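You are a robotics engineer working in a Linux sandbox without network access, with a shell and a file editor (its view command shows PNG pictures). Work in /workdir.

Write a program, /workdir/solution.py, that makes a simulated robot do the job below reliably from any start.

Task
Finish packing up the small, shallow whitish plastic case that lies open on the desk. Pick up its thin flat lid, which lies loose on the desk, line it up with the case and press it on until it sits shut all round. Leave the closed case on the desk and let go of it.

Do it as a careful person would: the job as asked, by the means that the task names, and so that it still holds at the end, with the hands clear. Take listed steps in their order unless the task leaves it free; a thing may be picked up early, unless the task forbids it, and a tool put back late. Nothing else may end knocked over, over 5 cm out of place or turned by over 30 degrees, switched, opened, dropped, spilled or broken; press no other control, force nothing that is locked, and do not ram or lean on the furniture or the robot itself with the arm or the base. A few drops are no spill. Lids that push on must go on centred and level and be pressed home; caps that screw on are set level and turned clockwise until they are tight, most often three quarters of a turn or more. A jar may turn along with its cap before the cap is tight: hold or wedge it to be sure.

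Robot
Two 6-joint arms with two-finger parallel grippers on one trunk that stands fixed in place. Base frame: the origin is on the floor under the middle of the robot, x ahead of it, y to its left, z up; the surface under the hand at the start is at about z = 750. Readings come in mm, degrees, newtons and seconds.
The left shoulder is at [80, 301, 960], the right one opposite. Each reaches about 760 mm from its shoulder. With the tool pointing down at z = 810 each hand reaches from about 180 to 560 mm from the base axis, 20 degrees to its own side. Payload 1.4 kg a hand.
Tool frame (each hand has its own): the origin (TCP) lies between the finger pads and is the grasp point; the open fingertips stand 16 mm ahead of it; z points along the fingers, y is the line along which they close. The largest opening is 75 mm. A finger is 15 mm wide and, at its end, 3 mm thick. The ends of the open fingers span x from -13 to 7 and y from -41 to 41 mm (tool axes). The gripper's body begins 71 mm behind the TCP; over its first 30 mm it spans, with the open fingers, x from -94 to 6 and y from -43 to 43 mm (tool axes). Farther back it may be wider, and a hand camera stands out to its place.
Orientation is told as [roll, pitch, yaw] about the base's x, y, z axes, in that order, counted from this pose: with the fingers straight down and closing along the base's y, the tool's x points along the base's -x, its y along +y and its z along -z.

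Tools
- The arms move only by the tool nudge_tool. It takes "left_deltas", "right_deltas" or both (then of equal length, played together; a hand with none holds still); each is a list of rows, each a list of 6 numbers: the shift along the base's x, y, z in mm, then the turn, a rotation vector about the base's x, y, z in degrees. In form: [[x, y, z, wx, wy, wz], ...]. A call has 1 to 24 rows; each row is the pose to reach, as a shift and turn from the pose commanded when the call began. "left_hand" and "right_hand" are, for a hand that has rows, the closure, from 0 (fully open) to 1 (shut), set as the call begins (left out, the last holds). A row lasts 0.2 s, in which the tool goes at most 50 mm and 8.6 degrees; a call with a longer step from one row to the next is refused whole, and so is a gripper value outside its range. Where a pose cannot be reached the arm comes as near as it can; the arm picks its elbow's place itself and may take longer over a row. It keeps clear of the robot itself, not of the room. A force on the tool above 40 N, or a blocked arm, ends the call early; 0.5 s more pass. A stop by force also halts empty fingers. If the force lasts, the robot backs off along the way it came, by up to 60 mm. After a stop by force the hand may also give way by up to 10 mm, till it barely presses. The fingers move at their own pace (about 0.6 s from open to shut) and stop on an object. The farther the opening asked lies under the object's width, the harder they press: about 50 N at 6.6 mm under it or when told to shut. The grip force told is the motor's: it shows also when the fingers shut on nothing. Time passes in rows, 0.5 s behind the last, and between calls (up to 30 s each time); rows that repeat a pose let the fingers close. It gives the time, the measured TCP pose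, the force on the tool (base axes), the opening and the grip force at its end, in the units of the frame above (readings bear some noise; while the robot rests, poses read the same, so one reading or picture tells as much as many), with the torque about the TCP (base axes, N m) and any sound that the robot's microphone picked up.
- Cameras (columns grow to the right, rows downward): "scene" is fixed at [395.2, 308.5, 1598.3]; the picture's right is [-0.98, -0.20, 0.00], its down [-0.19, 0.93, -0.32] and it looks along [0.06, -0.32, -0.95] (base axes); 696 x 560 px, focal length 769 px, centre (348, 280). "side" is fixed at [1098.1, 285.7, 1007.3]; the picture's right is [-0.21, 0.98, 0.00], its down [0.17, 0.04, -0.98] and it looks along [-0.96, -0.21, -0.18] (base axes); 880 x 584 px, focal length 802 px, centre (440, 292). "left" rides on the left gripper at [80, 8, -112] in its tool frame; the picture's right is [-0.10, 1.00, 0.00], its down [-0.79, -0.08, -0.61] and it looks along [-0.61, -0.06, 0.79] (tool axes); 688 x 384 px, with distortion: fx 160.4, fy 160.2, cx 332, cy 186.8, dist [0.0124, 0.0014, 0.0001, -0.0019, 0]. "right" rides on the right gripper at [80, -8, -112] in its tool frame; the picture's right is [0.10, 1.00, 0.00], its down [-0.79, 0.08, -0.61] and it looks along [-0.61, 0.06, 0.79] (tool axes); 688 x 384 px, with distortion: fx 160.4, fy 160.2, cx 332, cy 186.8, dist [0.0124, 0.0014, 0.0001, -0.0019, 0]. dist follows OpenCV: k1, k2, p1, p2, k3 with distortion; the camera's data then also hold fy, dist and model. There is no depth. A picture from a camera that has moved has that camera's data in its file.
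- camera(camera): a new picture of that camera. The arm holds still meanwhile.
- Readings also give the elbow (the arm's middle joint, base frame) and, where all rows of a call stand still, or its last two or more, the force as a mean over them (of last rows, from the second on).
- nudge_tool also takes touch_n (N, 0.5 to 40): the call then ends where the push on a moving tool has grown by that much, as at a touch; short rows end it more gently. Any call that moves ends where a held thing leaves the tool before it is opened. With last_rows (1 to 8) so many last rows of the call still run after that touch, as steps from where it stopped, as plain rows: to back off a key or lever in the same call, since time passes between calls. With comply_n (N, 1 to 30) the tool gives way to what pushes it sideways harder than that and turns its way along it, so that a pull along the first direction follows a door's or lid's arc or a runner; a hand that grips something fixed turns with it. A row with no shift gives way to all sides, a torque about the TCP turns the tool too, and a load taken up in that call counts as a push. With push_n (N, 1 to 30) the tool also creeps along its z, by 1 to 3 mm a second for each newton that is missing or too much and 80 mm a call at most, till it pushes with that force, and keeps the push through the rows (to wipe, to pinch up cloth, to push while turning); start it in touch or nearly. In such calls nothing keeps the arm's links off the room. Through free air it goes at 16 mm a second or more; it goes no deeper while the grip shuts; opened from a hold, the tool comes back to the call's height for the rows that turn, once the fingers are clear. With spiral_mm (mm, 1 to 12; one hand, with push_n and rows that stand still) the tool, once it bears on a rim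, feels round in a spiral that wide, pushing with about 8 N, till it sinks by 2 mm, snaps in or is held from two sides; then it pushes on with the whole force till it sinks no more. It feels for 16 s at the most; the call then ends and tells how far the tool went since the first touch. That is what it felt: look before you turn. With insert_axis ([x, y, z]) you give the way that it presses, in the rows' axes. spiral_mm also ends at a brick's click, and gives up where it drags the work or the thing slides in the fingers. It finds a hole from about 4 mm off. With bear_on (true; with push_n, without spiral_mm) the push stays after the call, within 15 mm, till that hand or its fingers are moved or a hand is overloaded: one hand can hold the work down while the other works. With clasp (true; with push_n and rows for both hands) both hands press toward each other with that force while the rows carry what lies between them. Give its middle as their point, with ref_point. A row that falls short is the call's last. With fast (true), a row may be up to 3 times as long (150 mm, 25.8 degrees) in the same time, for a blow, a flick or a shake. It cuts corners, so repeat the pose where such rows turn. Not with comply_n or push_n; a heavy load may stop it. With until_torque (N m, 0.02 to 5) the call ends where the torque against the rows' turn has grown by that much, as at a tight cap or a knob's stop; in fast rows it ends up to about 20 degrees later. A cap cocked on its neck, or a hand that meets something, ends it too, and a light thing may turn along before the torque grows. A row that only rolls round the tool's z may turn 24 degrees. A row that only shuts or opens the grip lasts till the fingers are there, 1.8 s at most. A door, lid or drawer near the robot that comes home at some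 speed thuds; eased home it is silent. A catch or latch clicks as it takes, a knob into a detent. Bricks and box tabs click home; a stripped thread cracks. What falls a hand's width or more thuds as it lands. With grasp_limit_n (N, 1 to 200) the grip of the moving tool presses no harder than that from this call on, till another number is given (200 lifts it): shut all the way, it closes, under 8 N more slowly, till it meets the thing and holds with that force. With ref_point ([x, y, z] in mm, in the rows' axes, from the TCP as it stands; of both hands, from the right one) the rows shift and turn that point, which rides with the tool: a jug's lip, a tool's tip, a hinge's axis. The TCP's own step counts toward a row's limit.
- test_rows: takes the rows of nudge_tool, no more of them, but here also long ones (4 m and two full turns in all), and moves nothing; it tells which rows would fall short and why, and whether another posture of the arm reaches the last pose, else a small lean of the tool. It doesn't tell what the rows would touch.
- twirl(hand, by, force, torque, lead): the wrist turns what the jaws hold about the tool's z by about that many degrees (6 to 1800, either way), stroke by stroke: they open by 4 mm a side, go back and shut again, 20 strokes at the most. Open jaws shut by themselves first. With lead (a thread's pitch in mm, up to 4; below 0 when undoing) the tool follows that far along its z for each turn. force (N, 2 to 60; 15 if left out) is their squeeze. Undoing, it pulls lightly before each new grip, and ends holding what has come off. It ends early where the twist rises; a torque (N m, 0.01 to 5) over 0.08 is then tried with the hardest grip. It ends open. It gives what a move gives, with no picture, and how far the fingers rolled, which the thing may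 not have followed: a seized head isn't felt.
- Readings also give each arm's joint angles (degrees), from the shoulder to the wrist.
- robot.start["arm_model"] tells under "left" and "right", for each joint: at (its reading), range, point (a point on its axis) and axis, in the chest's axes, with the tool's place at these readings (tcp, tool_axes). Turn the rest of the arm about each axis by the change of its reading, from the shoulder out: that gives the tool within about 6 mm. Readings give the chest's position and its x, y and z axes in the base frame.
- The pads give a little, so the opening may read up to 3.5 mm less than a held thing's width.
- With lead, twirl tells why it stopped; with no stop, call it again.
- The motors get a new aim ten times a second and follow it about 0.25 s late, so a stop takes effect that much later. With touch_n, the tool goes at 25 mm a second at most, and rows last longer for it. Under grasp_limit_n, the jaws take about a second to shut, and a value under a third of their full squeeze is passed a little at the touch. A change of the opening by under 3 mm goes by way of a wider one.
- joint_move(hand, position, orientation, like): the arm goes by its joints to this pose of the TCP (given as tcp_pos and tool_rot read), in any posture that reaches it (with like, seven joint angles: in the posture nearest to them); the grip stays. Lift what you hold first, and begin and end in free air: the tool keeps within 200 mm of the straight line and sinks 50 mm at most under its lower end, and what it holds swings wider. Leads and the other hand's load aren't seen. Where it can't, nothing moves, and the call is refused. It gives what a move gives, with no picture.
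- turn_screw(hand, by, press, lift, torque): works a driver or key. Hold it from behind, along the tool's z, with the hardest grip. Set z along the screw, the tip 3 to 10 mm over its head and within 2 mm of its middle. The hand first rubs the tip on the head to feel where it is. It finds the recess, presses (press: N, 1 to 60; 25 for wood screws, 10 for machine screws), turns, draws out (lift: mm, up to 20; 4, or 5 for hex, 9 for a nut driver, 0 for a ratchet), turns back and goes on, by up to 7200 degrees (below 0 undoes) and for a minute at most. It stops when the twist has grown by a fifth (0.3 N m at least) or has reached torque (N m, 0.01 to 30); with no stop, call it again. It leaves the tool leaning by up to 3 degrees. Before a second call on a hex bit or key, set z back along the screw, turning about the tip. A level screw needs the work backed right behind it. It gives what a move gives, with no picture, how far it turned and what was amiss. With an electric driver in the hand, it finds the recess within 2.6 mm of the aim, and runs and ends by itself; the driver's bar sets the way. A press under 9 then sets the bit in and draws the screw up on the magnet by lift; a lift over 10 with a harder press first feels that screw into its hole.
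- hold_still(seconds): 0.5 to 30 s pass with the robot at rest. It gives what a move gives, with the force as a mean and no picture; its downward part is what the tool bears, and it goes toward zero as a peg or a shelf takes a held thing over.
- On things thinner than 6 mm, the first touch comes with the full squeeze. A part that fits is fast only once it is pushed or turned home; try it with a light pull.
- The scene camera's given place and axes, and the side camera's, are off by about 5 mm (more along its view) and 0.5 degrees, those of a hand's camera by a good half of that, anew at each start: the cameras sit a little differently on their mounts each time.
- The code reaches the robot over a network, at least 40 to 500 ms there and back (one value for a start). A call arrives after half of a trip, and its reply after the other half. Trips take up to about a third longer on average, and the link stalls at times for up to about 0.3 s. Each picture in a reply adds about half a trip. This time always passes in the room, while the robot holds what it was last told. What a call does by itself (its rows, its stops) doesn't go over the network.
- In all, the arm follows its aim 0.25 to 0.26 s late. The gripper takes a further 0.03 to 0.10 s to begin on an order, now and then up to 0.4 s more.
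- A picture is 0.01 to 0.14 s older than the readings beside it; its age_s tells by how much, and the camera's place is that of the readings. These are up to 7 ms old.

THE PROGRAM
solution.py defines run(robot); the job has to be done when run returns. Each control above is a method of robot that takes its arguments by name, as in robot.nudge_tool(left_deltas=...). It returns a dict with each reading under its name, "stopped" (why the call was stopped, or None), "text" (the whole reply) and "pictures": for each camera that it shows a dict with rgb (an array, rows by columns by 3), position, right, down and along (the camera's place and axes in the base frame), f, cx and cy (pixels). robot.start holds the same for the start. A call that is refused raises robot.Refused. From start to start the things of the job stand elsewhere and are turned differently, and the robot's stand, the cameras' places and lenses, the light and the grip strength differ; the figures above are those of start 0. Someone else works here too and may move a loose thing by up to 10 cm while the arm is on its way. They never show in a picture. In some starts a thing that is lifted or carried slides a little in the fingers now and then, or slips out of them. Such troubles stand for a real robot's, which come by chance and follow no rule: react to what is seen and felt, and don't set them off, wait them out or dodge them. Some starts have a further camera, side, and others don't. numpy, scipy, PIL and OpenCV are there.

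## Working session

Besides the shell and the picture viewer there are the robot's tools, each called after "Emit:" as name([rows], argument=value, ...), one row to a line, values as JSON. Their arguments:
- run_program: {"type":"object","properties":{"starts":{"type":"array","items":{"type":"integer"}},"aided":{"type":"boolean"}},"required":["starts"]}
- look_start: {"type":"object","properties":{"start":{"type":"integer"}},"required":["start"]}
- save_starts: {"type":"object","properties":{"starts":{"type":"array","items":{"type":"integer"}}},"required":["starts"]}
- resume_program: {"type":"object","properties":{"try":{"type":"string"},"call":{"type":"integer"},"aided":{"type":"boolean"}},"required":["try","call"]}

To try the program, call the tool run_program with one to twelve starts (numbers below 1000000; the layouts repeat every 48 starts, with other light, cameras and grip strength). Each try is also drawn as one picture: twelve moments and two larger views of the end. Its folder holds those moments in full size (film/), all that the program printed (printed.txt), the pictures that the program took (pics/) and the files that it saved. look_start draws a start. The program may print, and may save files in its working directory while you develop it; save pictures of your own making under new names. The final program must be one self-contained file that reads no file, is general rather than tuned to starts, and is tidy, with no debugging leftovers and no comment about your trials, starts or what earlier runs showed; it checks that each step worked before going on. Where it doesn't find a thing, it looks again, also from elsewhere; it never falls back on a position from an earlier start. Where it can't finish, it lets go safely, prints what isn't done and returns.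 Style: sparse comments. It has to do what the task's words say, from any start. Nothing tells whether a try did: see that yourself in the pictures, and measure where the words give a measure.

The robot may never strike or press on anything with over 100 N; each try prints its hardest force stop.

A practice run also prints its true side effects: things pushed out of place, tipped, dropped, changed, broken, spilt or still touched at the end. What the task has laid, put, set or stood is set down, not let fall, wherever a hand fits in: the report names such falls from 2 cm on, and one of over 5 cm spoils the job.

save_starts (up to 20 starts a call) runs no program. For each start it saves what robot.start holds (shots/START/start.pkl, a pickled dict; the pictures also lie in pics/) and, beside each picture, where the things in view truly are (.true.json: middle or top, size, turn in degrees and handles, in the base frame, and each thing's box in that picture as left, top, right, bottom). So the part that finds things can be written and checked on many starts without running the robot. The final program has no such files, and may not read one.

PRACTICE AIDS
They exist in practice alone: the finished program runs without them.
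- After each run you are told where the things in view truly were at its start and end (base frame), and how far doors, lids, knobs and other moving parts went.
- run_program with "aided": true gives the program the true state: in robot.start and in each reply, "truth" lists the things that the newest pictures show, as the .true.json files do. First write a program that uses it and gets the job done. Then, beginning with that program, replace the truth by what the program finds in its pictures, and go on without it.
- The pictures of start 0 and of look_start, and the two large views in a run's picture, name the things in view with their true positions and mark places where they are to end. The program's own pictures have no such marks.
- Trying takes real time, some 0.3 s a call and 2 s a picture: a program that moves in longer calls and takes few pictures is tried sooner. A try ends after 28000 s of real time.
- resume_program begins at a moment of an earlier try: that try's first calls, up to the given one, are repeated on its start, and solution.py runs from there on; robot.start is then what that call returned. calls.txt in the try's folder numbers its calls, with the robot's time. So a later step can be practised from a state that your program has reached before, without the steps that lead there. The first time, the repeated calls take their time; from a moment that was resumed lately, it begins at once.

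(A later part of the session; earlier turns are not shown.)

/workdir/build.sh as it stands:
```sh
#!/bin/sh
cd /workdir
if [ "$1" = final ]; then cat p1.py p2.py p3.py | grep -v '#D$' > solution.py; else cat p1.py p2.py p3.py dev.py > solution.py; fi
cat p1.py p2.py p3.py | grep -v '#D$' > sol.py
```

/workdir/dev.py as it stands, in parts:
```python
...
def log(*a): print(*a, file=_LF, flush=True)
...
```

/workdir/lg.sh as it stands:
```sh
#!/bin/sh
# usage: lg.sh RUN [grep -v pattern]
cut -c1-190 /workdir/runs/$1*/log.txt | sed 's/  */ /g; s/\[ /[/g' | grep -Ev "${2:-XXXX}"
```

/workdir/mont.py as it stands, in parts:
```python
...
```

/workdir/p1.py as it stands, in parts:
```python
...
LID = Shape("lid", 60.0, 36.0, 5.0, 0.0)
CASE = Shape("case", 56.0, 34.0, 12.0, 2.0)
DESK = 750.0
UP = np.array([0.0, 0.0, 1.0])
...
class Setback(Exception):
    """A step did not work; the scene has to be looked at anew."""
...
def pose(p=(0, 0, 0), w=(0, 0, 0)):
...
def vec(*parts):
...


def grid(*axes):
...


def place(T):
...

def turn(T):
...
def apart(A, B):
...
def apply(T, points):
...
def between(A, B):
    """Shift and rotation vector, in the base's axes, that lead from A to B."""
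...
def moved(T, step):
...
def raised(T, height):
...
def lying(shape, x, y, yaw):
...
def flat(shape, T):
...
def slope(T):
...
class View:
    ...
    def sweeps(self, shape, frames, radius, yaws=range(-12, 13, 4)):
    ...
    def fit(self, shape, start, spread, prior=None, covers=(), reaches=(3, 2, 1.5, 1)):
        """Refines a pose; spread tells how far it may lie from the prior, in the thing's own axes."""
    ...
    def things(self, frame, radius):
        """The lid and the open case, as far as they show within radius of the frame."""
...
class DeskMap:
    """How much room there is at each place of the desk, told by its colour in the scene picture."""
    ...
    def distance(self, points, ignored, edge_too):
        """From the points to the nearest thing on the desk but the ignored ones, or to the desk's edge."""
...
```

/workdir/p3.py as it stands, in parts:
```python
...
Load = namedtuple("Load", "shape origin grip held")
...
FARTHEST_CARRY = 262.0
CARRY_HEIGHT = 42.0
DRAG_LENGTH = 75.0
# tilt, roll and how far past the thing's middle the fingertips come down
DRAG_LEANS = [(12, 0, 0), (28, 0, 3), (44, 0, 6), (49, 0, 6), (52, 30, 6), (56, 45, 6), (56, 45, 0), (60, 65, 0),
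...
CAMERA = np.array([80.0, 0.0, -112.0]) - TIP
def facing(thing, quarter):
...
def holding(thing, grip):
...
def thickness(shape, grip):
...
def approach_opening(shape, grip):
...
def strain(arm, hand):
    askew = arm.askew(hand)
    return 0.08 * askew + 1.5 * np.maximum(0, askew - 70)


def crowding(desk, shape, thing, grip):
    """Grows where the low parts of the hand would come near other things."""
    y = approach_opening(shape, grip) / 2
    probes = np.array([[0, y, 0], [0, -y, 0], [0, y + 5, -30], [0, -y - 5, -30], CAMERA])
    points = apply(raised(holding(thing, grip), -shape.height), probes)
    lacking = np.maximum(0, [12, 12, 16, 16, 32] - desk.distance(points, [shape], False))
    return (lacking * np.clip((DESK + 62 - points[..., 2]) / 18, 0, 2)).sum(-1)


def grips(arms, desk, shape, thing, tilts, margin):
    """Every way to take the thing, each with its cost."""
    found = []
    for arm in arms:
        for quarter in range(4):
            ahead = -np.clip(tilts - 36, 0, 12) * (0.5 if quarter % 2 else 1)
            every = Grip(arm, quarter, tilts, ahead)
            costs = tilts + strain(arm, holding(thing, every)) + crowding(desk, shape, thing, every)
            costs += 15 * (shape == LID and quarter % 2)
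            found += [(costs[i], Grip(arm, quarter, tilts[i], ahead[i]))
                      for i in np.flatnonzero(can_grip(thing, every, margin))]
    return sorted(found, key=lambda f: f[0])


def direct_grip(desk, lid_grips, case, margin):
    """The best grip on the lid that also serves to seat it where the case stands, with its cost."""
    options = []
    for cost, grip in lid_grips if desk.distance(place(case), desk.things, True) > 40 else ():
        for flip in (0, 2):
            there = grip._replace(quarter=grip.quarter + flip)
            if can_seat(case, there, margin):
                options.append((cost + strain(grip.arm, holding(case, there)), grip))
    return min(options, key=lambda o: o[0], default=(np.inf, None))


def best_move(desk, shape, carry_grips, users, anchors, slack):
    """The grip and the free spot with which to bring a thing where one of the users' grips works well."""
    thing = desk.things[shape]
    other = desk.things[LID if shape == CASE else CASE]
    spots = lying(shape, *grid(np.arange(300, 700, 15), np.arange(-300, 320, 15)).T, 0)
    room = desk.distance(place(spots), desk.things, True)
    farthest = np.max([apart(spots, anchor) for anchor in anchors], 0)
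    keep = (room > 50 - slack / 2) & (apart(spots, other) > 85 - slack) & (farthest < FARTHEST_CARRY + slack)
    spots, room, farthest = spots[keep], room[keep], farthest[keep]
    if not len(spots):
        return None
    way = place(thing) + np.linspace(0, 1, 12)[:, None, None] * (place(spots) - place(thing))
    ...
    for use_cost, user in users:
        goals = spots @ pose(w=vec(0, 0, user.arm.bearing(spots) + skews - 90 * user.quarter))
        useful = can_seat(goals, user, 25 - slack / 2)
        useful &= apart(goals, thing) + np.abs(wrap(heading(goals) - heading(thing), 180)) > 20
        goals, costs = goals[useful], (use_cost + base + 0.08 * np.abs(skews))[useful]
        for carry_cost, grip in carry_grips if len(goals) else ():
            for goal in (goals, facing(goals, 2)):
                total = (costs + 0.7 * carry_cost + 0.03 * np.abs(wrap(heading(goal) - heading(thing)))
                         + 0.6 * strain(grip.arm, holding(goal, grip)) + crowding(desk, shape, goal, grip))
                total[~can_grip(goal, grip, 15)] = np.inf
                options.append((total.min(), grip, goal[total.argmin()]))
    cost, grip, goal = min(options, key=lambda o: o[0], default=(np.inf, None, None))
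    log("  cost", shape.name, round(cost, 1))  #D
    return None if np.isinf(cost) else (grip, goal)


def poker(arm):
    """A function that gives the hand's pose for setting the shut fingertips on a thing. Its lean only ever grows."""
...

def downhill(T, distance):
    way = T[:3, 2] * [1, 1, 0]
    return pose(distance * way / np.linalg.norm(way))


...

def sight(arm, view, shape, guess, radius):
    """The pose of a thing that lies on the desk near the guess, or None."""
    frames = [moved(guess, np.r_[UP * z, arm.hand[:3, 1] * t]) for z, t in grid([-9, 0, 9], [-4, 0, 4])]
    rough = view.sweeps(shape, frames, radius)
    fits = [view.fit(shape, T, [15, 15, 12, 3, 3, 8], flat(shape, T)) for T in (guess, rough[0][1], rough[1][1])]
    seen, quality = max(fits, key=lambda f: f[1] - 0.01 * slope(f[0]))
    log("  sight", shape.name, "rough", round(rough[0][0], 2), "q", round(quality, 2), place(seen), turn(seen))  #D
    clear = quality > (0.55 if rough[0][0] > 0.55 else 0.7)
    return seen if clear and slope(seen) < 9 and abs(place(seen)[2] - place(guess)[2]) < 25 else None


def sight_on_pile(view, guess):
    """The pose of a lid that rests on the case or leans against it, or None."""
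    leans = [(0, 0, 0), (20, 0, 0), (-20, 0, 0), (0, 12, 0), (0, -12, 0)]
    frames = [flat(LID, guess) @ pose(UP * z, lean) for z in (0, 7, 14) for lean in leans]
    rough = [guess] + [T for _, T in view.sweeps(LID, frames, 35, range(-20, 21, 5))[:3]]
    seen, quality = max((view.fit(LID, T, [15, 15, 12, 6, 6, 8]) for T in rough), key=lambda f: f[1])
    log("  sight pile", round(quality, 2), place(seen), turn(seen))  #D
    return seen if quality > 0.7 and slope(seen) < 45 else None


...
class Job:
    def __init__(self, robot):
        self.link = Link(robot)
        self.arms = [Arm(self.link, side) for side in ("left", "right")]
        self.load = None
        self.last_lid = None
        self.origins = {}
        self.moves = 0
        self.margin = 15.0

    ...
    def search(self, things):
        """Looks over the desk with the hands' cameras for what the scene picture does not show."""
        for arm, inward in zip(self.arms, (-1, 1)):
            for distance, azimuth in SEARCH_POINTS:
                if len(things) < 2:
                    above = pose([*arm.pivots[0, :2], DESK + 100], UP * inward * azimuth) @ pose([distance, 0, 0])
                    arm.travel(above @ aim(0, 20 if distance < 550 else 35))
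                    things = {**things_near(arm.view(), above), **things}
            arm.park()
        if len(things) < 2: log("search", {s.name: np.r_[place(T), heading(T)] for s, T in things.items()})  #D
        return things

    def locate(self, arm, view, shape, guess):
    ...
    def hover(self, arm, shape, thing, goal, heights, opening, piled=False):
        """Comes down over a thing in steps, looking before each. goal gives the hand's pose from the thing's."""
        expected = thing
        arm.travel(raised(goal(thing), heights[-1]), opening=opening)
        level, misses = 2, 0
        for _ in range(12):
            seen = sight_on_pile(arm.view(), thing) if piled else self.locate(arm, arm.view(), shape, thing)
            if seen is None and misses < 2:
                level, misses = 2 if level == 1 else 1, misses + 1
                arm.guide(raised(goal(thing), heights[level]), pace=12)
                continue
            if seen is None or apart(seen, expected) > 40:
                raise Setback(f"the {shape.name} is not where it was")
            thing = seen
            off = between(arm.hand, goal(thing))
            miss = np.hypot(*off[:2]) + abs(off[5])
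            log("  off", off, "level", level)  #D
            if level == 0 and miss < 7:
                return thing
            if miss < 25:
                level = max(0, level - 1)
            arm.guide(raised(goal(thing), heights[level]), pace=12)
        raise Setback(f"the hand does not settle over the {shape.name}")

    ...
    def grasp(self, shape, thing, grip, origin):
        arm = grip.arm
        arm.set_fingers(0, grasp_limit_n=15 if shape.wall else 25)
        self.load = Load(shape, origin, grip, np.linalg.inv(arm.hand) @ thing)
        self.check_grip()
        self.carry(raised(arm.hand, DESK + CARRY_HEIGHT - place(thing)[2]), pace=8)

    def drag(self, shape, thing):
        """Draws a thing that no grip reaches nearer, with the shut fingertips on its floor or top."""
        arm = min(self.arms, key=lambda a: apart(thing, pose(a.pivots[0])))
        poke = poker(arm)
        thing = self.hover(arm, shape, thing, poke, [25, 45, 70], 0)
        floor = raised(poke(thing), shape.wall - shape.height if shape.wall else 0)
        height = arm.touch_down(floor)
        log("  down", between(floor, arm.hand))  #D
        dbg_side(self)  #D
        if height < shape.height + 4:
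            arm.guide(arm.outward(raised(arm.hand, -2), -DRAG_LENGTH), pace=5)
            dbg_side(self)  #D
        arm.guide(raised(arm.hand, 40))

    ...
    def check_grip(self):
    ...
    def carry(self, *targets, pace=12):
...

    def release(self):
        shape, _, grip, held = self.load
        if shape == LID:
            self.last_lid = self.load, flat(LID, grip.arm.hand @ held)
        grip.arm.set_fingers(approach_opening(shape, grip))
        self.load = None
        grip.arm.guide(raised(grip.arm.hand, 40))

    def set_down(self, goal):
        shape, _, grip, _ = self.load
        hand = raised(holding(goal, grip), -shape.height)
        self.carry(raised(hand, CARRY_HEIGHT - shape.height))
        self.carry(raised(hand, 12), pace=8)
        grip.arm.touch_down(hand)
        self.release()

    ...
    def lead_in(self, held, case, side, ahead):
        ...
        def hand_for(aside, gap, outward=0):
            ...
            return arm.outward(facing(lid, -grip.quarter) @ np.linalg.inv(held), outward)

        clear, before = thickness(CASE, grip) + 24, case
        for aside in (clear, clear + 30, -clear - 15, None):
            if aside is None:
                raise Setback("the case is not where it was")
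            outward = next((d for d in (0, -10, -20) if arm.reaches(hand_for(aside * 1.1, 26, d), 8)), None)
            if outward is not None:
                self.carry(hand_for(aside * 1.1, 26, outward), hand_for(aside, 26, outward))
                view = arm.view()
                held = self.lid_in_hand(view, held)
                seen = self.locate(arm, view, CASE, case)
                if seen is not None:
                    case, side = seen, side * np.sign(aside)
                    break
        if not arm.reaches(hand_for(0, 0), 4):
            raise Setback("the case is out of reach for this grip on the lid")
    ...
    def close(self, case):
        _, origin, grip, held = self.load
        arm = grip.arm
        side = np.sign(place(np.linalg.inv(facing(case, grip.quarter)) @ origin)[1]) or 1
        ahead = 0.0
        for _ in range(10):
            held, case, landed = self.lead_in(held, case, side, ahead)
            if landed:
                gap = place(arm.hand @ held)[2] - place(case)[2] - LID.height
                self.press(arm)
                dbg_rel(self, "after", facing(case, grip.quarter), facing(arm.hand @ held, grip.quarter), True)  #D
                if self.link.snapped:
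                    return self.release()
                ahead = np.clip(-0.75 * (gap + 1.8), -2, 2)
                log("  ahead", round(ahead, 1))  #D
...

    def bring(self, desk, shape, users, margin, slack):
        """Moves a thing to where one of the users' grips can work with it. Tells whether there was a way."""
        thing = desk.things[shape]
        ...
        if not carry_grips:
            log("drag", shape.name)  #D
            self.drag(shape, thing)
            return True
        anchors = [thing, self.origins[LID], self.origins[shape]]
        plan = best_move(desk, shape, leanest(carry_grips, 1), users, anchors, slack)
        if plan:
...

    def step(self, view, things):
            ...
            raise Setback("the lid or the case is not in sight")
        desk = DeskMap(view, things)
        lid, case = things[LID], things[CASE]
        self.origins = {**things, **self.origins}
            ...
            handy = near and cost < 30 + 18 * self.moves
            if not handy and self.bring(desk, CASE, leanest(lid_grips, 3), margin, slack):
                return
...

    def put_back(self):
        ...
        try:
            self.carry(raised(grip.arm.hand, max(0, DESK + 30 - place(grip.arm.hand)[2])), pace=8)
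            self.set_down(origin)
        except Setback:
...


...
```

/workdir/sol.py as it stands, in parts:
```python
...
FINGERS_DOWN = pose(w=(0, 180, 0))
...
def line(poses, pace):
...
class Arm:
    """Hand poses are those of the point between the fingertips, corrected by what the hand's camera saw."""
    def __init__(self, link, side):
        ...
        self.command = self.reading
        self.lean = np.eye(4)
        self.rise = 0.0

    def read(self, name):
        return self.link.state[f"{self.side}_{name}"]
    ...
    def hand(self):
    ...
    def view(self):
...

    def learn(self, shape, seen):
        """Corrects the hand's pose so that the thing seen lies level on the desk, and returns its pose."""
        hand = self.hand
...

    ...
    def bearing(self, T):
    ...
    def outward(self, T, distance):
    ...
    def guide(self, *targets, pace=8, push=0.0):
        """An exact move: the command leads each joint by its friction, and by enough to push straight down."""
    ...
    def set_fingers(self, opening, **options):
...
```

View /workdir/v/c.png

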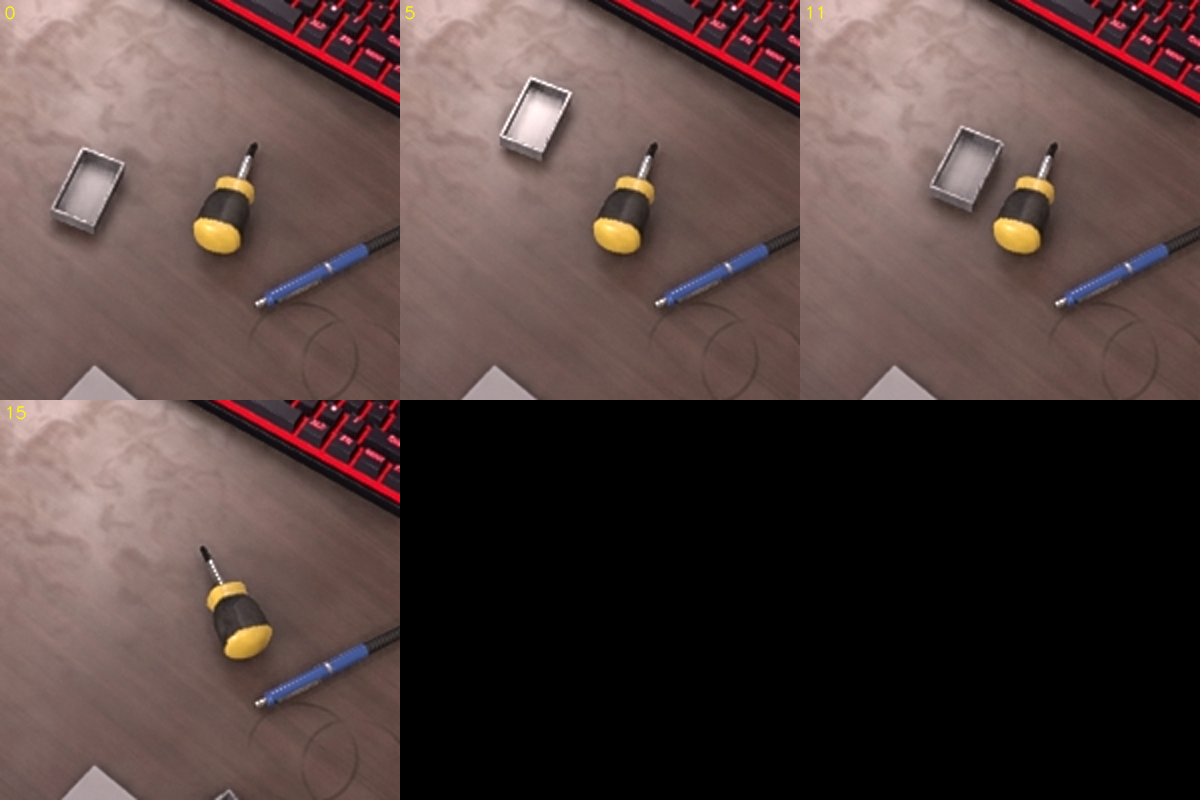

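```bash
cd /workdir && ./lg.sh 029_start12 | awk '/direct left/{f=1} f{print; n++} n>16{exit}' | cut -c1-130; python3 - <<'EOF'
import pickle,cv2,numpy as np,re
from mont import mont
P=pickle.load(open('runs/029_start12/pics.pkl','rb'))
L=[p for p in P if p[1]=='left' and p[0]>20][:2]
cv2.imwrite('v/c.png',np.vstack([p[2]['pictures']['left']['rgb'][...,::-1] for p in L]))
EOF
```

```text
direct left [3. 24. -0.] 41
 l t248.5 [375.9 -29. 869.7] lag [-1.2 6.6 4.7 0.2 -0.1 0.5] Fz -1.1 op 75.0
 l t250.1 [394.5 -47.8 819.4] lag [0.2 6. 4.4 0.1 -0.1 0.5] Fz -0.3 op 75.0
 [pic 32 left t250.1]
 sight lid rough 1.0 q 1.0 [400.4 -87.4 749.8] [-10.1 -5.1 25.9]
 sight lid rough 1.0 q 1.0 [400.4 -87.5 749.8] [-10.1 -5.2 25.9]
 l t254.7 [392.6 -52.8 787. ] lag [2. 1. 7.5 -0.2 -0.6 0.3] Fz 1.8 op 75.0
 [pic 33 left t254.7]
 sight lid rough 1.0 q 1.0 [395.5 -83.7 749.3] [-9.5 -5.6 25.9]
 sight lid rough 1.0 q 1.0 [395.5 -83.7 749.3] [-9.5 -5.6 25.9]
 l t259.6 [394. -51.8 814.4] lag [-2.5 2.7 -8.3 0.8 0.5 0. ] Fz -1.8 op 75.0
 [pic 34 left t259.6]
 sight lid rough 1.0 q 1.0 [401.1 -85.4 751.1] [-9.7 -5.8 26.4]
 sight lid rough 1.0 q 1.0 [401.1 -85.4 751.1] [-9.7 -5.7 26.4]
SETBACK the lid is not where it was
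 l t264.2 [376.2 -34. 859.7] lag [-0.4 -0.5 -5.3 0.4 0.4 0. ] Fz -0.2 op 75.0
 l t269.0 [275.3 449.8 939. ] lag [2.3 0.4 -1. -0.2 -0.2 -0.6] Fz 0.1 op 75.0
```

View /workdir/v/c.png

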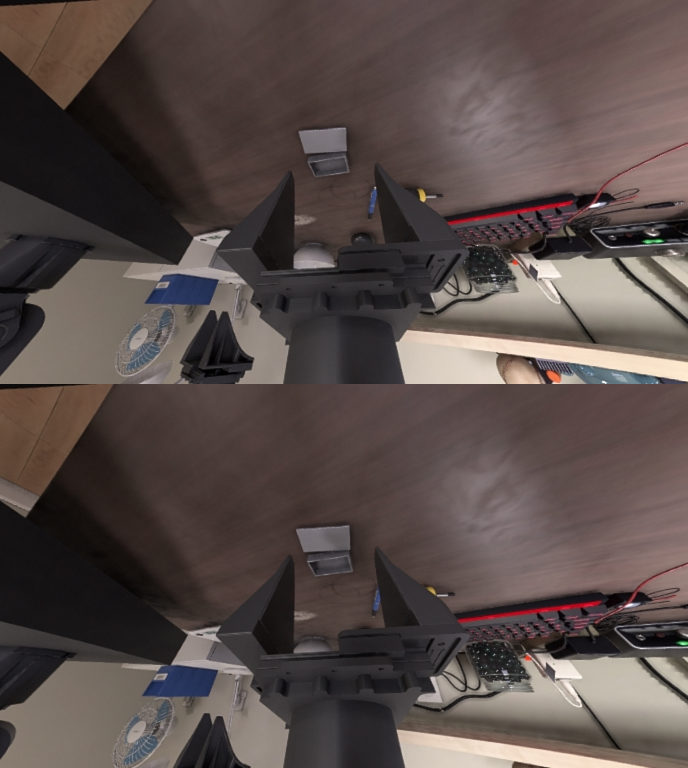

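```bash
cd /workdir && ./lg.sh 029_start12 | grep -E "sight case" | head -8; python3 - <<'EOF'
import glob,re,numpy as np
out=[]
for f in sorted(glob.glob('runs/02[2-9]*/log.txt')):
    side=None;first={}
    for l in open(f):
        m=re.match(r'\s+\[pic \d+ (\w+)',l)
        if m: side=m.group(1)
        m=re.match(r'\s+sight (lid|case) rough (\S+) q (\S+) \[(.*?)\] \[(.*?)\]',l)
        if m and float(m.group(3))>0.85 and side not in first:
            w=np.array(m.group(5).split(),float)
            from scipy.spatial.transform import Rotation as R
            s=np.degrees(np.arccos(R.from_rotvec(np.radians(w)).as_matrix()[2,2]))
            first[side]=s; out.append((round(s,1),f[5:17],side,m.group(4).split()[2]))
out.sort()
print(len(out),[o[0] for o in out]); print(out[-8:])
EOF
```

```text
 sight case rough 0.55 q 0.91 [609.6 -27.1 778.4] [6.9 1.1 152.2]
 sight case rough 0.82 q 1.0 [620.3 -32.3 763.7] [-13.4 1.6 153.7]
 sight case rough 0.81 q 1.0 [620.2 -32.3 763.7] [-13.3 1.6 153.8]
 sight case rough 0.49 q 0.99 [651. -49.8 770.2] [-13.1 3.7 153.3]
 sight case rough 0.26 q 0.37 [619.8 -40.3 778.6] [4.1 0.9 149.8]
 sight case rough 0.98 q 0.99 [660.4 -42.5 765.1] [2.4 -3.2 150. ]
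 sight case rough 0.93 q 1.0 [662.7 -47.9 763.7] [0.2 -0.1 149.8]
 sight case rough 0.92 q 0.99 [662.5 -47.7 760.8] [0.4 0.1 150.2]
71 [np.float64(0.1), np.float64(0.5), np.float64(0.9), np.float64(1.1), np.float64(1.1), np.float64(1.1), np.float64(1.1), np.float64(1.2), np.float64(1.3), np.float64(1.3), np.float64(1.4), np.float64(1.4), np.float64(1.5), np.float64(1.6), np.float64(1.6), np.float64(1.7), np.float64(1.7), np.float64(1.7), np.float64(1.7), np.float64(1.7), np.float64(1.7), np.float64(1.7), np.float64(1.8), np.float64(1.8), np.float64(1.9), np.float64(1.9), np.float64(1.9), np.float64(2.0), np.float64(2.0), np.float64(2.1), np.float64(2.1), np.float64(2.1), np.float64(2.2), np.float64(2.2), np.float64(2.2), np.float64(2.3), np.float64(2.3), np.float64(2.3), np.float64(2.4), np.float64(2.5), np.float64(2.5), np.float64(2.5), np.float64(2.6), np.float64(2.6), np.float64(2.6), np.float64(2.7), np.float64(2.7), np.float64(2.7), np.float64(2.7), np.float64(2.8), np.float64(2.9), np.float64(2.9), np.float64(2.9), np.float64(2.9), np.float64(3.0), np.float64(3.0), np.float64(3.0), np.float64(3.0), np.float64(3.0), np.float64(3.1), np.float64(3.1), np.float64(3.2), np.float64(3.2), np.float64(3.3), np.float64(3.3), np.float64(4.3), np.float64(4.5), np.float64(4.6), np.float64(5.1), np.float64(5.2), np.float64(6.0)]
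[(np.float64(3.3), '023_start14/', 'left', '759.9'), (np.float64(3.3), '029_start25/', 'left', '768.'), (np.float64(4.3), '027_start28/', 'right', '756.4'), (np.float64(4.5), '023_start19/', 'left', '758.4'), (np.float64(4.6), '023_start22/', 'right', '752.6'), (np.float64(5.1), '029_start12/', 'left', '778.4'), (np.float64(5.2), '024_start7/l', 'right', '745.7'), (np.float64(6.0), '023_start14/', 'right', '749.8')]
```

```bash
cd /workdir && cat mkdata.py t3.py | head -70; python3 - <<'EOF'
import json,glob,pickle,numpy as np
seen={}
for f in glob.glob('shots/12/pics/*.true.json')+glob.glob('shots/12/*.true.json'):
    d=json.load(open(f)); 
    for x in (d if isinstance(d,list) else d.get('things',d)): seen[x['name']]=x
for k,x in seen.items():
    if 'key' not in k or 'board' in k: print(k,x.get('centre'),x.get('size'),x.get('yaw'))
for s in range(38):
    t={}
    for f in glob.glob(f'shots/{s}/pics/*.true.json')+glob.glob(f'shots/{s}/*.true.json'):
        d=json.load(open(f))
        for x in (d if isinstance(d,list) else d.get('things',d)): t[x['name']]=x
    c,l=t.get('small plastic case'),t.get('plastic case lid')
    if c and l: print(s,np.array(l['centre'][:2],int),np.array(c['centre'][:2],int)-np.array(l['centre'][:2],int),end=' | ')
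EOF
```

```text
import pickle,glob,json,numpy as np
D=[]
for s in range(38):
    d=pickle.load(open(f'shots/{s}/start.pkl','rb'));f=glob.glob(f'shots/{s}/pics/*scene*.true.json')[0];t=json.load(open(f))
    t=t if isinstance(t,list) else t.get('things',t)
    D.append((f'shot{s}',d['pictures']['scene'],{x['name']:x for x in t if 'case' in x['name']}))
for d in sorted(glob.glob('runs/02[1-9]*')+glob.glob('runs/0[3-9]*')):
    try:P=pickle.load(open(d+'/pics.pkl','rb'))
    except Exception: continue
    seen=set()
    for i,cam,st in P:
        if cam=='scene' and 'truth' in st and st['left_tcp_pos'][1]>400 and st['right_tcp_pos'][1]<-400:
            t={x['name']:x for x in st['truth'] if 'case' in x['name']};k=str([x['centre'] for x in t.values()])
            if k not in seen: seen.add(k);D.append((f'{d[5:]}:{i}',st['pictures']['scene'],t))
pickle.dump(D,open('scenes.pkl','wb'));print(len(D))
import pickle,json,sys,time,types
import sol
from sol import *
np.set_printoptions(precision=0,suppress=True,linewidth=200)
for s in eval(sys.argv[1]):
    d=pickle.load(open(f'shots/{s}/start.pkl','rb'));v=View(d['pictures']['scene'])
    job=Job(types.SimpleNamespace(start=d));t0=time.time()
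    things=v.things(lying(LID,560,50,0),330)
    if len(things)<2: print(s,'missing');continue
    desk=DeskMap(v,dict(things));o=[f'{s} {place(things[LID])[:2]}{place(things[CASE])[:2]}'];cur={}
    def mk(view,th):
        import copy
        n=copy.copy(desk);n.bare=desk.bare.copy();n.things=th
        for sh,T in desk.things.items():
            n.bare|=(np.abs(apply(np.linalg.inv(T),n.cells)[...,:2])<[44,32]).all(-1)&desk.desk
        return n
    sol.DeskMap=mk
    def g(grip): return f'{grip.arm.side[0]}{"wl"[grip.quarter%2]}{grip.tilt:.0f}'
    def pick(shape,thing,grip,goal): cur.update(shape=shape,grip=grip,thing=thing);return goal
    def set_down(goal): things[cur['shape']]=goal;o.append(f"{cur['shape'].name} {g(cur['grip'])}>{place(goal)[:2]} t{wrap(heading(goal)-heading(cur['thing'])):.0f} a{cur['grip'].arm.askew(holding(goal,cur['grip'])):.0f}")
    def drag(shape,thing):
        arm=min(job.arms,key=lambda a: apart(thing,pose(a.pivots[0])));things[shape]=arm.outward(thing,-50);o.append('drag')
    def close(case): grip=cur['grip'];cur['done']=1;o.append(f"CLOSE {g(grip)} a{min(grip.arm.askew(holding(T,grip)) for T in (case,facing(case,2))):.0f}")
    job.pick,job.set_down,job.drag,job.close=pick,set_down,drag,close
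    try:
        for _ in range(6):
            job.step(v,things)
            if 'done' in cur:break
    except Setback as e:o.append(str(e))
    print(' | '.join(o),f'{time.time()-t0:.0f}s',flush=True)
small plastic case [605.0, -10.0, 756.0] [56.0, 34.0, 12.0] 153.0
plastic case lid [438.0, -14.0, 752.0] [60.0, 36.0, 5.0] -135.0
pen [537.0, -184.0, 755.0] [142.0, 12.0, 10.0] -65.0
stubby screwdriver [594.0, -113.0, 766.0] [95.0, 36.0, 33.0] -25.0
computer mouse [615.0, -361.0, 769.0] [63.0, 112.0, 38.0] -129.0
0 [509 -14] [ 70 234] | 1 [438 -85] [246 105] | 2 [474 -49] [185 197] | 3 [474 -49] [136  91] | 4 [438 -85] [206 183] | 5 [474 -49] [114  67] | 6 [474 -49] [115 220] | 7 [474 -49] [244 101] | 8 [474  21] [128  94] | 9 [509 -14] [169 231] | 10 [544 -49] [91 26] | 11 [474 -49] [ 73 -13] | 12 [438 -14] [167   4] | 13 [509 -85] [154  25] | 14 [509 -14] [ 40 199] | 15 [509 -14] [126  44] | 16 [474 -49] [186  82] | 17 [509 -14] [110  71] | 18 [474 -49] [186 108] | 19 [438 -85] [155 241] | 20 [ 474 -120] [206  44] | 21 [474  21] [131 248] | 22 [438 -14] [ 30 232] | 23 [438 -85] [120 198] | 24 [509 -14] [173 151] | 25 [474 -49] [39 96] | 26 [509 -14] [226 113] | 27 [474  21] [ 59 238] | 28 [509 -85] [ 38 176] | 29 [509 -14] [226  72] | 30 [509 -85] [187 168] | 31 [544 -49] [203 220] | 32 [474 -49] [155  46] | 33 [474 -49] [ 86 182] | 34 [509 -14] [205  51] | 35 [474  21] [128 113] | 36 [509 -85] [ 10 192] | 37 [438 -85] [94 71] | 
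```

```bash
cd /workdir && python3 - <<'EOF'
s=open('p2.py').read()
s=s.replace('''        self.lean = np.eye(4)
        self.rise = 0.0
''','''        self.lean = np.eye(4)
        self.rise = 0.0
        self.failures = 0
''')
s=s.replace('''    def learn(self, shape, seen):
''','''    def believes(self, shape, seen):
        """Whether the readings can be so far off that the thing seen lies on the desk."""
        uncorrected = self.reading @ np.linalg.inv(self.hand) @ seen
        return slope(uncorrected) < 12 and abs(place(uncorrected)[2] - DESK - shape.height) < 32

    def learn(self, shape, seen):
''')
open('p2.py','w').write(s)

s=open('p3.py').read()
a=s.index('def sight(arm, view'); b=s.index('def sight_on_pile')
s=s[:a]+'''def sight(arm, view, shape, guess, radius):
    """The pose of a thing that lies on the desk near the guess, or None."""
    across = arm.hand[:3, 1]
    best, fits = (0, None), [view.fit(shape, guess, [15, 15, 12, 3, 3, 8])]
    for heights, pitches, rolls, extra in (([-9, 0, 9], [-4, 0, 4], [0], 0), ([-16, -8, 0, 8, 16], [-6, 0, 6], [-6, 0, 6], 15)):
        frames = [moved(guess, np.r_[UP * z, across * pitch + np.cross(UP, across) * roll])
                  for z, pitch, roll in grid(heights, pitches, rolls)]
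        rough = view.sweeps(shape, frames, radius + extra)
        fits += [view.fit(shape, T, [15, 15, 12, 3, 3, 8], flat(shape, T)) for _, T in rough[:2]]
        quality, seen = max(((q, T) for T, q in fits if arm.believes(shape, T)), default=(0, guess),
                            key=lambda f: f[0] - 0.005 * slope(f[1]))
        log("  sight", shape.name, "rough", round(rough[0][0], 2), "q", round(quality, 2), place(seen), turn(seen))  #D
        if rough[0][0] > 0.7 and quality > 0.9:
            break
    return seen if quality > (0.55 if rough[0][0] > 0.55 else 0.7) else None


'''+s[b:]
s=s.replace("    best, fits = (0, None), [view","    fits = [view")
open('p3.py','w').write(s)
EOF
./build.sh dev
cat > t13.py <<'EOF'
# offline: first-look sightings under perturbed calibration
import pickle,glob,sys,types,time,re,importlib,numpy as np
M=importlib.import_module(sys.argv[1])
from sol import pose,place,turn,View,lying,LID,CASE,between,heading,wrap,slope
np.set_printoptions(precision=1,suppress=True,linewidth=200)
import os
if not os.path.exists('looks.pkl'):
    D=[]
    for d in sorted(glob.glob('runs/02[3-9]*')):
        try:P=pickle.load(open(d+'/pics.pkl','rb'))
        except Exception: continue
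        L=open(d+'/log.txt').read().split('\n');n=0
        for k,l in enumerate(L[:-2]):
            m=re.match(r'\s+\[pic (\d+) (left|right)',l);m2=re.match(r'\s+sight (lid|case) ',L[k+1])
            if m and m2 and 'level 2' in L[k+2] and n<2:
                i,cam,st=P[int(m.group(1))];t={x['name']:x for x in st.get('truth',[])}
                name='plastic case lid' if m2.group(1)=='lid' else 'small plastic case'
                if name in t and t[name]['tilt']<3:
                    st=dict(st);st['pictures']={cam:st['pictures'][cam]};D.append((d[5:]+':'+m.group(1),cam,st,m2.group(1),t[name]));n+=1
    pickle.dump(D,open('looks.pkl','wb'))
D=pickle.load(open('looks.pkl','rb'))
rng=np.random.default_rng(0);bad=none=n=0;t0=time.time()
lo,hi=eval(sys.argv[2])
for tag,cam,st,nm,t in D[lo:hi]:
    shape=LID if nm=='lid' else CASE
    res=[]
    for k in range(3):
        w=rng.normal(0,3,3)*(k>0)*[1,1,.6];p=rng.normal(0,3,3)*(k>0)
        link=types.SimpleNamespace(state=st);arm=M.Arm(link,cam)
        wrist=arm.reading@pose([0,0,-200]);C=pose(place(wrist)+p,w)@pose(-place(wrist))
        fake=C@arm.reading
        class A(M.Arm):
            reading=fake
        arm.__class__=A
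        v=M.View(st['pictures'][cam],C)
        guess=lying(shape,*(np.array(t['centre'][:2])+rng.normal(0,4,2)*(k>0)),t['yaw'])
        job=types.SimpleNamespace()
        T=M.Job.locate(job,arm,v,M.LID if nm=='lid' else M.CASE,guess)
        res.append(None if T is None else np.linalg.inv(arm.hand)@T)
    e=[]
    for r in res[1:]:
        n+=1
        if r is None or res[0] is None: none+=1;e.append('none')
        else:
            x=between(res[0],r);x=(np.linalg.norm(x[:3]),np.linalg.norm(x[3:]))
            if x[0]>4 or x[1]>3: bad+=1;e.append(np.array(x))
    if e: print(tag,nm,e,flush=True)
print(len(D),'n',n,'none',none,'bad',bad,'t',round(time.time()-t0))
EOF
cat bak/p1.py bak/p2.py bak/p3.py 2>/dev/null | grep -v '#D$' > old.py; ls bak; (timeout 560 python3 t13.py old "(0,200)" > a.txt 2>&1; ) ; cat a.txt
```

```text
dev.py
p1.py
p2.py
p3.py
p3_ctx2.py
Traceback (most recent call last):
  File "/workdir/t13.py", line 38, in <module>
    T=M.Job.locate(job,arm,v,M.LID if nm=='lid' else M.CASE,guess)
  File "/workdir/old.py", line 640, in locate
    seen = self.sight(arm, view, shape, guess, 30)
           ^^^^^^^^^^
AttributeError: 'types.SimpleNamespace' object has no attribute 'sight'
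```

```bash
cd /workdir && (timeout 570 python3 t13.py sol "(0,200)" > b.txt 2>&1; ) ; cat b.txt
```

```text
029_start12:6 case [array([11.7,  4.3])]
81 n 162 none 0 bad 1 t 181
```

```bash
cd /workdir && rm -f old.py && python3 - <<'EOF'
s=open('p3.py').read()

def rep(a,b,n=1):
    global s
    assert s.count(a)>=1,a
    if n==1: assert s.count(a)==1,a
    s=s.replace(a,b)

rep("return 0.08 * askew + 1.5 * np.maximum(0, askew - 70)","return 0.08 * askew + 1.5 * np.maximum(0, askew - 70) + 3 * arm.failures")
a=s.index('def crowding('); b=s.index('def grips(')
s=s[:a]+'''def crowding(desk, hand, opening, ignored):
    """Grows where the low parts of the hand would come near other things."""
    y = opening / 2
    points = apply(hand, np.array([[0, y, 0], [0, -y, 0], [0, y + 5, -30], [0, -y - 5, -30], CAMERA]))
    lacking = np.maximum(0, [12, 12, 16, 16, 32] - desk.distance(points, ignored, False))
    return (lacking * np.clip((DESK + 62 - points[..., 2]) / 18, 0, 2)).sum(-1)


def grip_crowding(desk, shape, thing, grip):
    return crowding(desk, raised(holding(thing, grip), -shape.height), approach_opening(shape, grip), [shape])


'''+s[b:]
rep("+ crowding(desk, shape, thing, every)","+ grip_crowding(desk, shape, thing, every)")
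rep("+ crowding(desk, shape, goal, grip))","+ grip_crowding(desk, shape, goal, grip))")
rep('''                options.append((cost + strain(grip.arm, holding(case, there)), grip))
''','''                hand = holding(case, there)
                options.append((cost + strain(grip.arm, hand)
                                + crowding(desk, hand, approach_opening(LID, grip), desk.things), grip))
''')
rep('''def downhill(T, distance):''','''def best_drag(arms, desk, shape):
    """The arm and the shift with which to draw a thing nearer, clear of other things."""
    thing, options = desk.things[shape], []
    for arm in arms:
        try:
            hand = raised(poker(arm)(thing), -shape.height)
        except Setback:
            continue
        shifts = place(pose(w=vec(0, 0, arm.bearing(thing) + np.arange(-70, 71, 10))) @ pose([-DRAG_LENGTH, 0, 0]))
        way = pose(np.linspace(0, 1, 7)[:, None, None] * shifts)
        ends = way[4] @ thing
        costs = (np.min([apart(ends, pose(other.pivots[0])) for other in arms], 0) + 0.2 * slope(hand @ FINGERS_DOWN)
                 + crowding(desk, way @ hand, 0, [shape]).max(0) + 3 * arm.failures
                 + 2 * np.maximum(0, 50 - desk.distance(place(way[2:6] @ thing), [shape], True)).max(0))
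        options.append((costs.min(), arm, pose(shifts[costs.argmin()])))
    if not options:
        raise Setback(f"the {shape.name} is out of reach")
    return min(options, key=lambda o: o[0])[1:]


def downhill(T, distance):''')
rep('''    def drag(self, shape, thing):
        """Draws a thing that no grip reaches nearer, with the shut fingertips on its floor or top."""
        arm = min(self.arms, key=lambda a: apart(thing, pose(a.pivots[0])))
        poke = poker(arm)
        thing = self.hover(arm, shape, thing, poke, [25, 45, 70], 0)
''','''    def drag(self, shape, arm, shift):
        """Draws a thing that no grip reaches nearer, with the shut fingertips on its floor or top."""
        poke = poker(arm)
        thing = self.hover(arm, shape, self.desk.things[shape], poke, [25, 45, 70], 0)
''')
rep("arm.guide(arm.outward(raised(arm.hand, -2), -DRAG_LENGTH), pace=5)","arm.guide(shift @ raised(arm.hand, -2), pace=5)")
rep('''            log("drag", shape.name)  #D
            self.drag(shape, thing)
''','''            log("drag", shape.name)  #D
            self.drag(shape, *best_drag(self.arms, self.desk, shape))
''')
rep('''    def bring(self, desk, shape, users, margin, slack):''','''    def bring(self, shape, users, margin, slack):''')
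rep('''        thing = desk.things[shape]
        carry_grips = grips(self.arms, desk, shape''','''        thing = self.desk.things[shape]
        carry_grips = grips(self.arms, self.desk, shape''')
rep("plan = best_move(desk, shape,","plan = best_move(self.desk, shape,")
rep("self.bring(desk, ","self.bring(",2)
rep("        desk = DeskMap(view, things)\n","        desk = self.desk = DeskMap(view, things)\n")
rep("        self.last_lid = None\n","        self.last_lid = None\n        self.desk = None\n")
rep('''            if seen is None or apart(seen, expected) > 40:
                raise''','''            if seen is None or apart(seen, expected) > 45:
                arm.failures += 1
                raise''')
rep('''        arm.set_fingers(0, grasp_limit_n=15 if shape.wall else 25)
        self.load = Load(shape, origin, grip, np.linalg.inv(arm.hand) @ thing)
''','''        self.load = Load(shape, origin, grip, np.linalg.inv(arm.hand) @ thing)
        arm.set_fingers(0, grasp_limit_n=15 if shape.wall else 25)
        self.load = Load(shape, origin, grip, np.linalg.inv(arm.hand) @ thing)
''')
rep('''    def release(self):''','''    def convey(self, *targets):
        """Carries the load across the desk: low, but high enough to clear what lies in the way."""
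        start = self.load.grip.arm.hand
        points = apply(line([start, *targets], 10), np.array([[0, 0, 0], CAMERA]))
        if ((self.desk.distance(points, self.desk.things, False) < 50) & (points[..., 2] < DESK + 65)).any():
            log("  high way")  #D
            self.carry(raised(start, max(0, CLEAR_HEIGHT - place(start)[2])), pace=8)
            targets = [raised(T, max(0, CLEAR_HEIGHT - place(T)[2])) for T in targets]
        self.carry(*targets)

    def release(self):''')
rep("CARRY_HEIGHT = 42.0\n","CARRY_HEIGHT = 42.0\nCLEAR_HEIGHT = DESK + 48\n")
rep("        self.carry(raised(hand, CARRY_HEIGHT - shape.height))\n","        self.convey(raised(hand, CARRY_HEIGHT - shape.height))\n")
rep("self.carry(hand_for(aside * 1.1, 26, outward), hand_for(aside, 26, outward))","self.convey(hand_for(aside * 1.1, 26, outward), hand_for(aside, 26, outward))")
rep('''        side = np.sign(place(np.linalg.inv(facing(case, grip.quarter)) @ origin)[1]) or 1
''','''        sides = np.array([1, -1])
        spots = facing(case, grip.quarter) @ pose(vec(0, sides * (thickness(CASE, grip) + 24), 0))
        room = self.desk.distance(place(spots), self.desk.things, False)
        side = sides[np.argmax(np.minimum(room, 45) - 0.1 * apart(spots, origin))]
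''')
rep('''        try:
            self.carry(raised(grip.arm.hand, max(0, DESK + 30''','''        try:
            self.check_grip()
            self.carry(raised(grip.arm.hand, max(0, DESK + 30''')
open('p3.py','w').write(s)
s=open('t3.py').read()
s=s.replace("""    def drag(shape,thing):
        arm=min(job.arms,key=lambda a: apart(thing,pose(a.pivots[0])));things[shape]=arm.outward(thing,-50);o.append('drag')""","""    def drag(shape,arm,shift):
        things[shape]=pose(place(shift)*0.62)@things[shape];o.append(f'drag {arm.side[0]} {place(shift)[:2]}')""")
open('t3.py','w').write(s)
EOF
./build.sh dev; timeout 570 python3 t3.py "[1,7,9,12,13,20,26,29,30,31,34,11,10]"
```

```text
Traceback (most recent call last):
  File "/workdir/sol.py", line 328, in call
    reply = getattr(self.robot, name)(**arguments)
            ~~~~~~~^^^^^^^^^^^^^^^^^^
AttributeError: 'types.SimpleNamespace' object has no attribute 'nudge_tool'

During handling of the above exception, another exception occurred:

Traceback (most recent call last):
  File "/workdir/t3.py", line 27, in <module>
    job.step(v,things)
    ~~~~~~~~^^^^^^^^^^
  File "/workdir/sol.py", line 1004, in step
    things = self.search(things)
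  File "/workdir/sol.py", line 756, in search
    arm.park()
    ~~~~~~~~^^
  File "/workdir/sol.py", line 500, in park
    self.travel(self.rest)
    ~~~~~~~~~~~^^^^^^^^^^^
  File "/workdir/sol.py", line 494, in travel
    self.move_joints(self.inverse(self.as_read(self.aloft(target)))[0], **options)
    ~~~~~~~~~~~~~~~~^^^^^^^^^^^^^^^^^^^^^^^^^^^^^^^^^^^^^^^^^^^^^^^^^^^^^^^^^^^^^^
  File "/workdir/sol.py", line 484, in move_joints
    self.play(rows + rows[-1:], **options)
    ~~~~~~~~~^^^^^^^^^^^^^^^^^^^^^^^^^^^^^
  File "/workdir/sol.py", line 442, in play
    reply = self.link.call("nudge_tool", **options)
  File "/workdir/sol.py", line 329, in call
    except self.robot.Refused as refusal:
           ^^^^^^^^^^^^^^^^^^
AttributeError: 'types.SimpleNamespace' object has no attribute 'Refused'
```

```bash
cd /workdir && python3 - <<'EOF'
s=open('p3.py').read()
s=s.replace('''        arm.set_fingers(0, grasp_limit_n=15 if shape.wall else 25)
        self.load = Load(shape, origin, grip, np.linalg.inv(arm.hand) @ thing)
''','''        arm.set_fingers(0, grasp_limit_n=15 if shape.wall else 25)
''')
s=s.replace('''        things = self.search(things)
        if len(things) < 2:
''','''        if len(things) < 2:
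            things = self.search(things)
        if len(things) < 2:
''')
s=s.replace('''        if len(things) < 2: log("search"''','''        log("search"''')
open('p3.py','w').write(s)
EOF
./build.sh dev; timeout 570 python3 t3.py "[1,7,9,12,13,20,26,29,30,31,34,11,10]"
```

```text
1 [431. -85.][677.  23.] | drag l [-68.  31.] | case lw42>[480. -15.] t64 a52 | CLOSE rw12 a20 11s
7 [478. -43.][724.  58.] | drag l [-70.  26.] | case ll45>[480.  60.] t-24 a20 | CLOSE rw22 a0 10s
9 missing
12 [438.  -8.][605.  -3.] | case lw36>[405.  75.] t52 a61 | CLOSE rw12 a20 16s
13 [505. -89.][660. -64.] | case rw42>[ 495. -180.] t5 a0 | CLOSE rw8 a0 6s
20 [ 474. -120.][680. -74.] | drag r [-70. -26.] | case rw36>[450. -30.] t10 a20 | CLOSE rw6 a20 10s
26 [504. -16.][731.  96.] | drag l [-17.  73.] | drag l [-69.  30.] | case ll39>[570. 180.] t-20 a0 | CLOSE ll20 a0 9s
29 [513.  -9.][740.  68.] | drag l [-71.  24.] | drag l [-71.  24.] | case ll36>[540. -90.] t-31 a7 | CLOSE rw18 a20 9s
30 [515. -77.][700.  92.] | drag r [-75.  -2.] | drag r [-72.  21.] | case ll33>[480.  15.] t9 a19 | CLOSE rw16 a0 11s
31 [544. -47.][748. 175.] | drag l [-74. -13.] | case lw45>[540. 105.] t-32 a0 | lid rw21>[405. -90.] t-74 a60 | CLOSE lw14 a0 17s
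34 [518. -14.][725.  38.] | drag l [-70.  27.] | drag r [-70.  26.] | case ll39>[ 525. -105.] t-17 a26 | CLOSE rw18 a0 8s
11 [474. -53.][545. -64.] | CLOSE rw20 a19 4s
10 [542. -48.][630. -21.] | case rl42>[465.   0.] t32 a50 | CLOSE rw20 a40 5s
```

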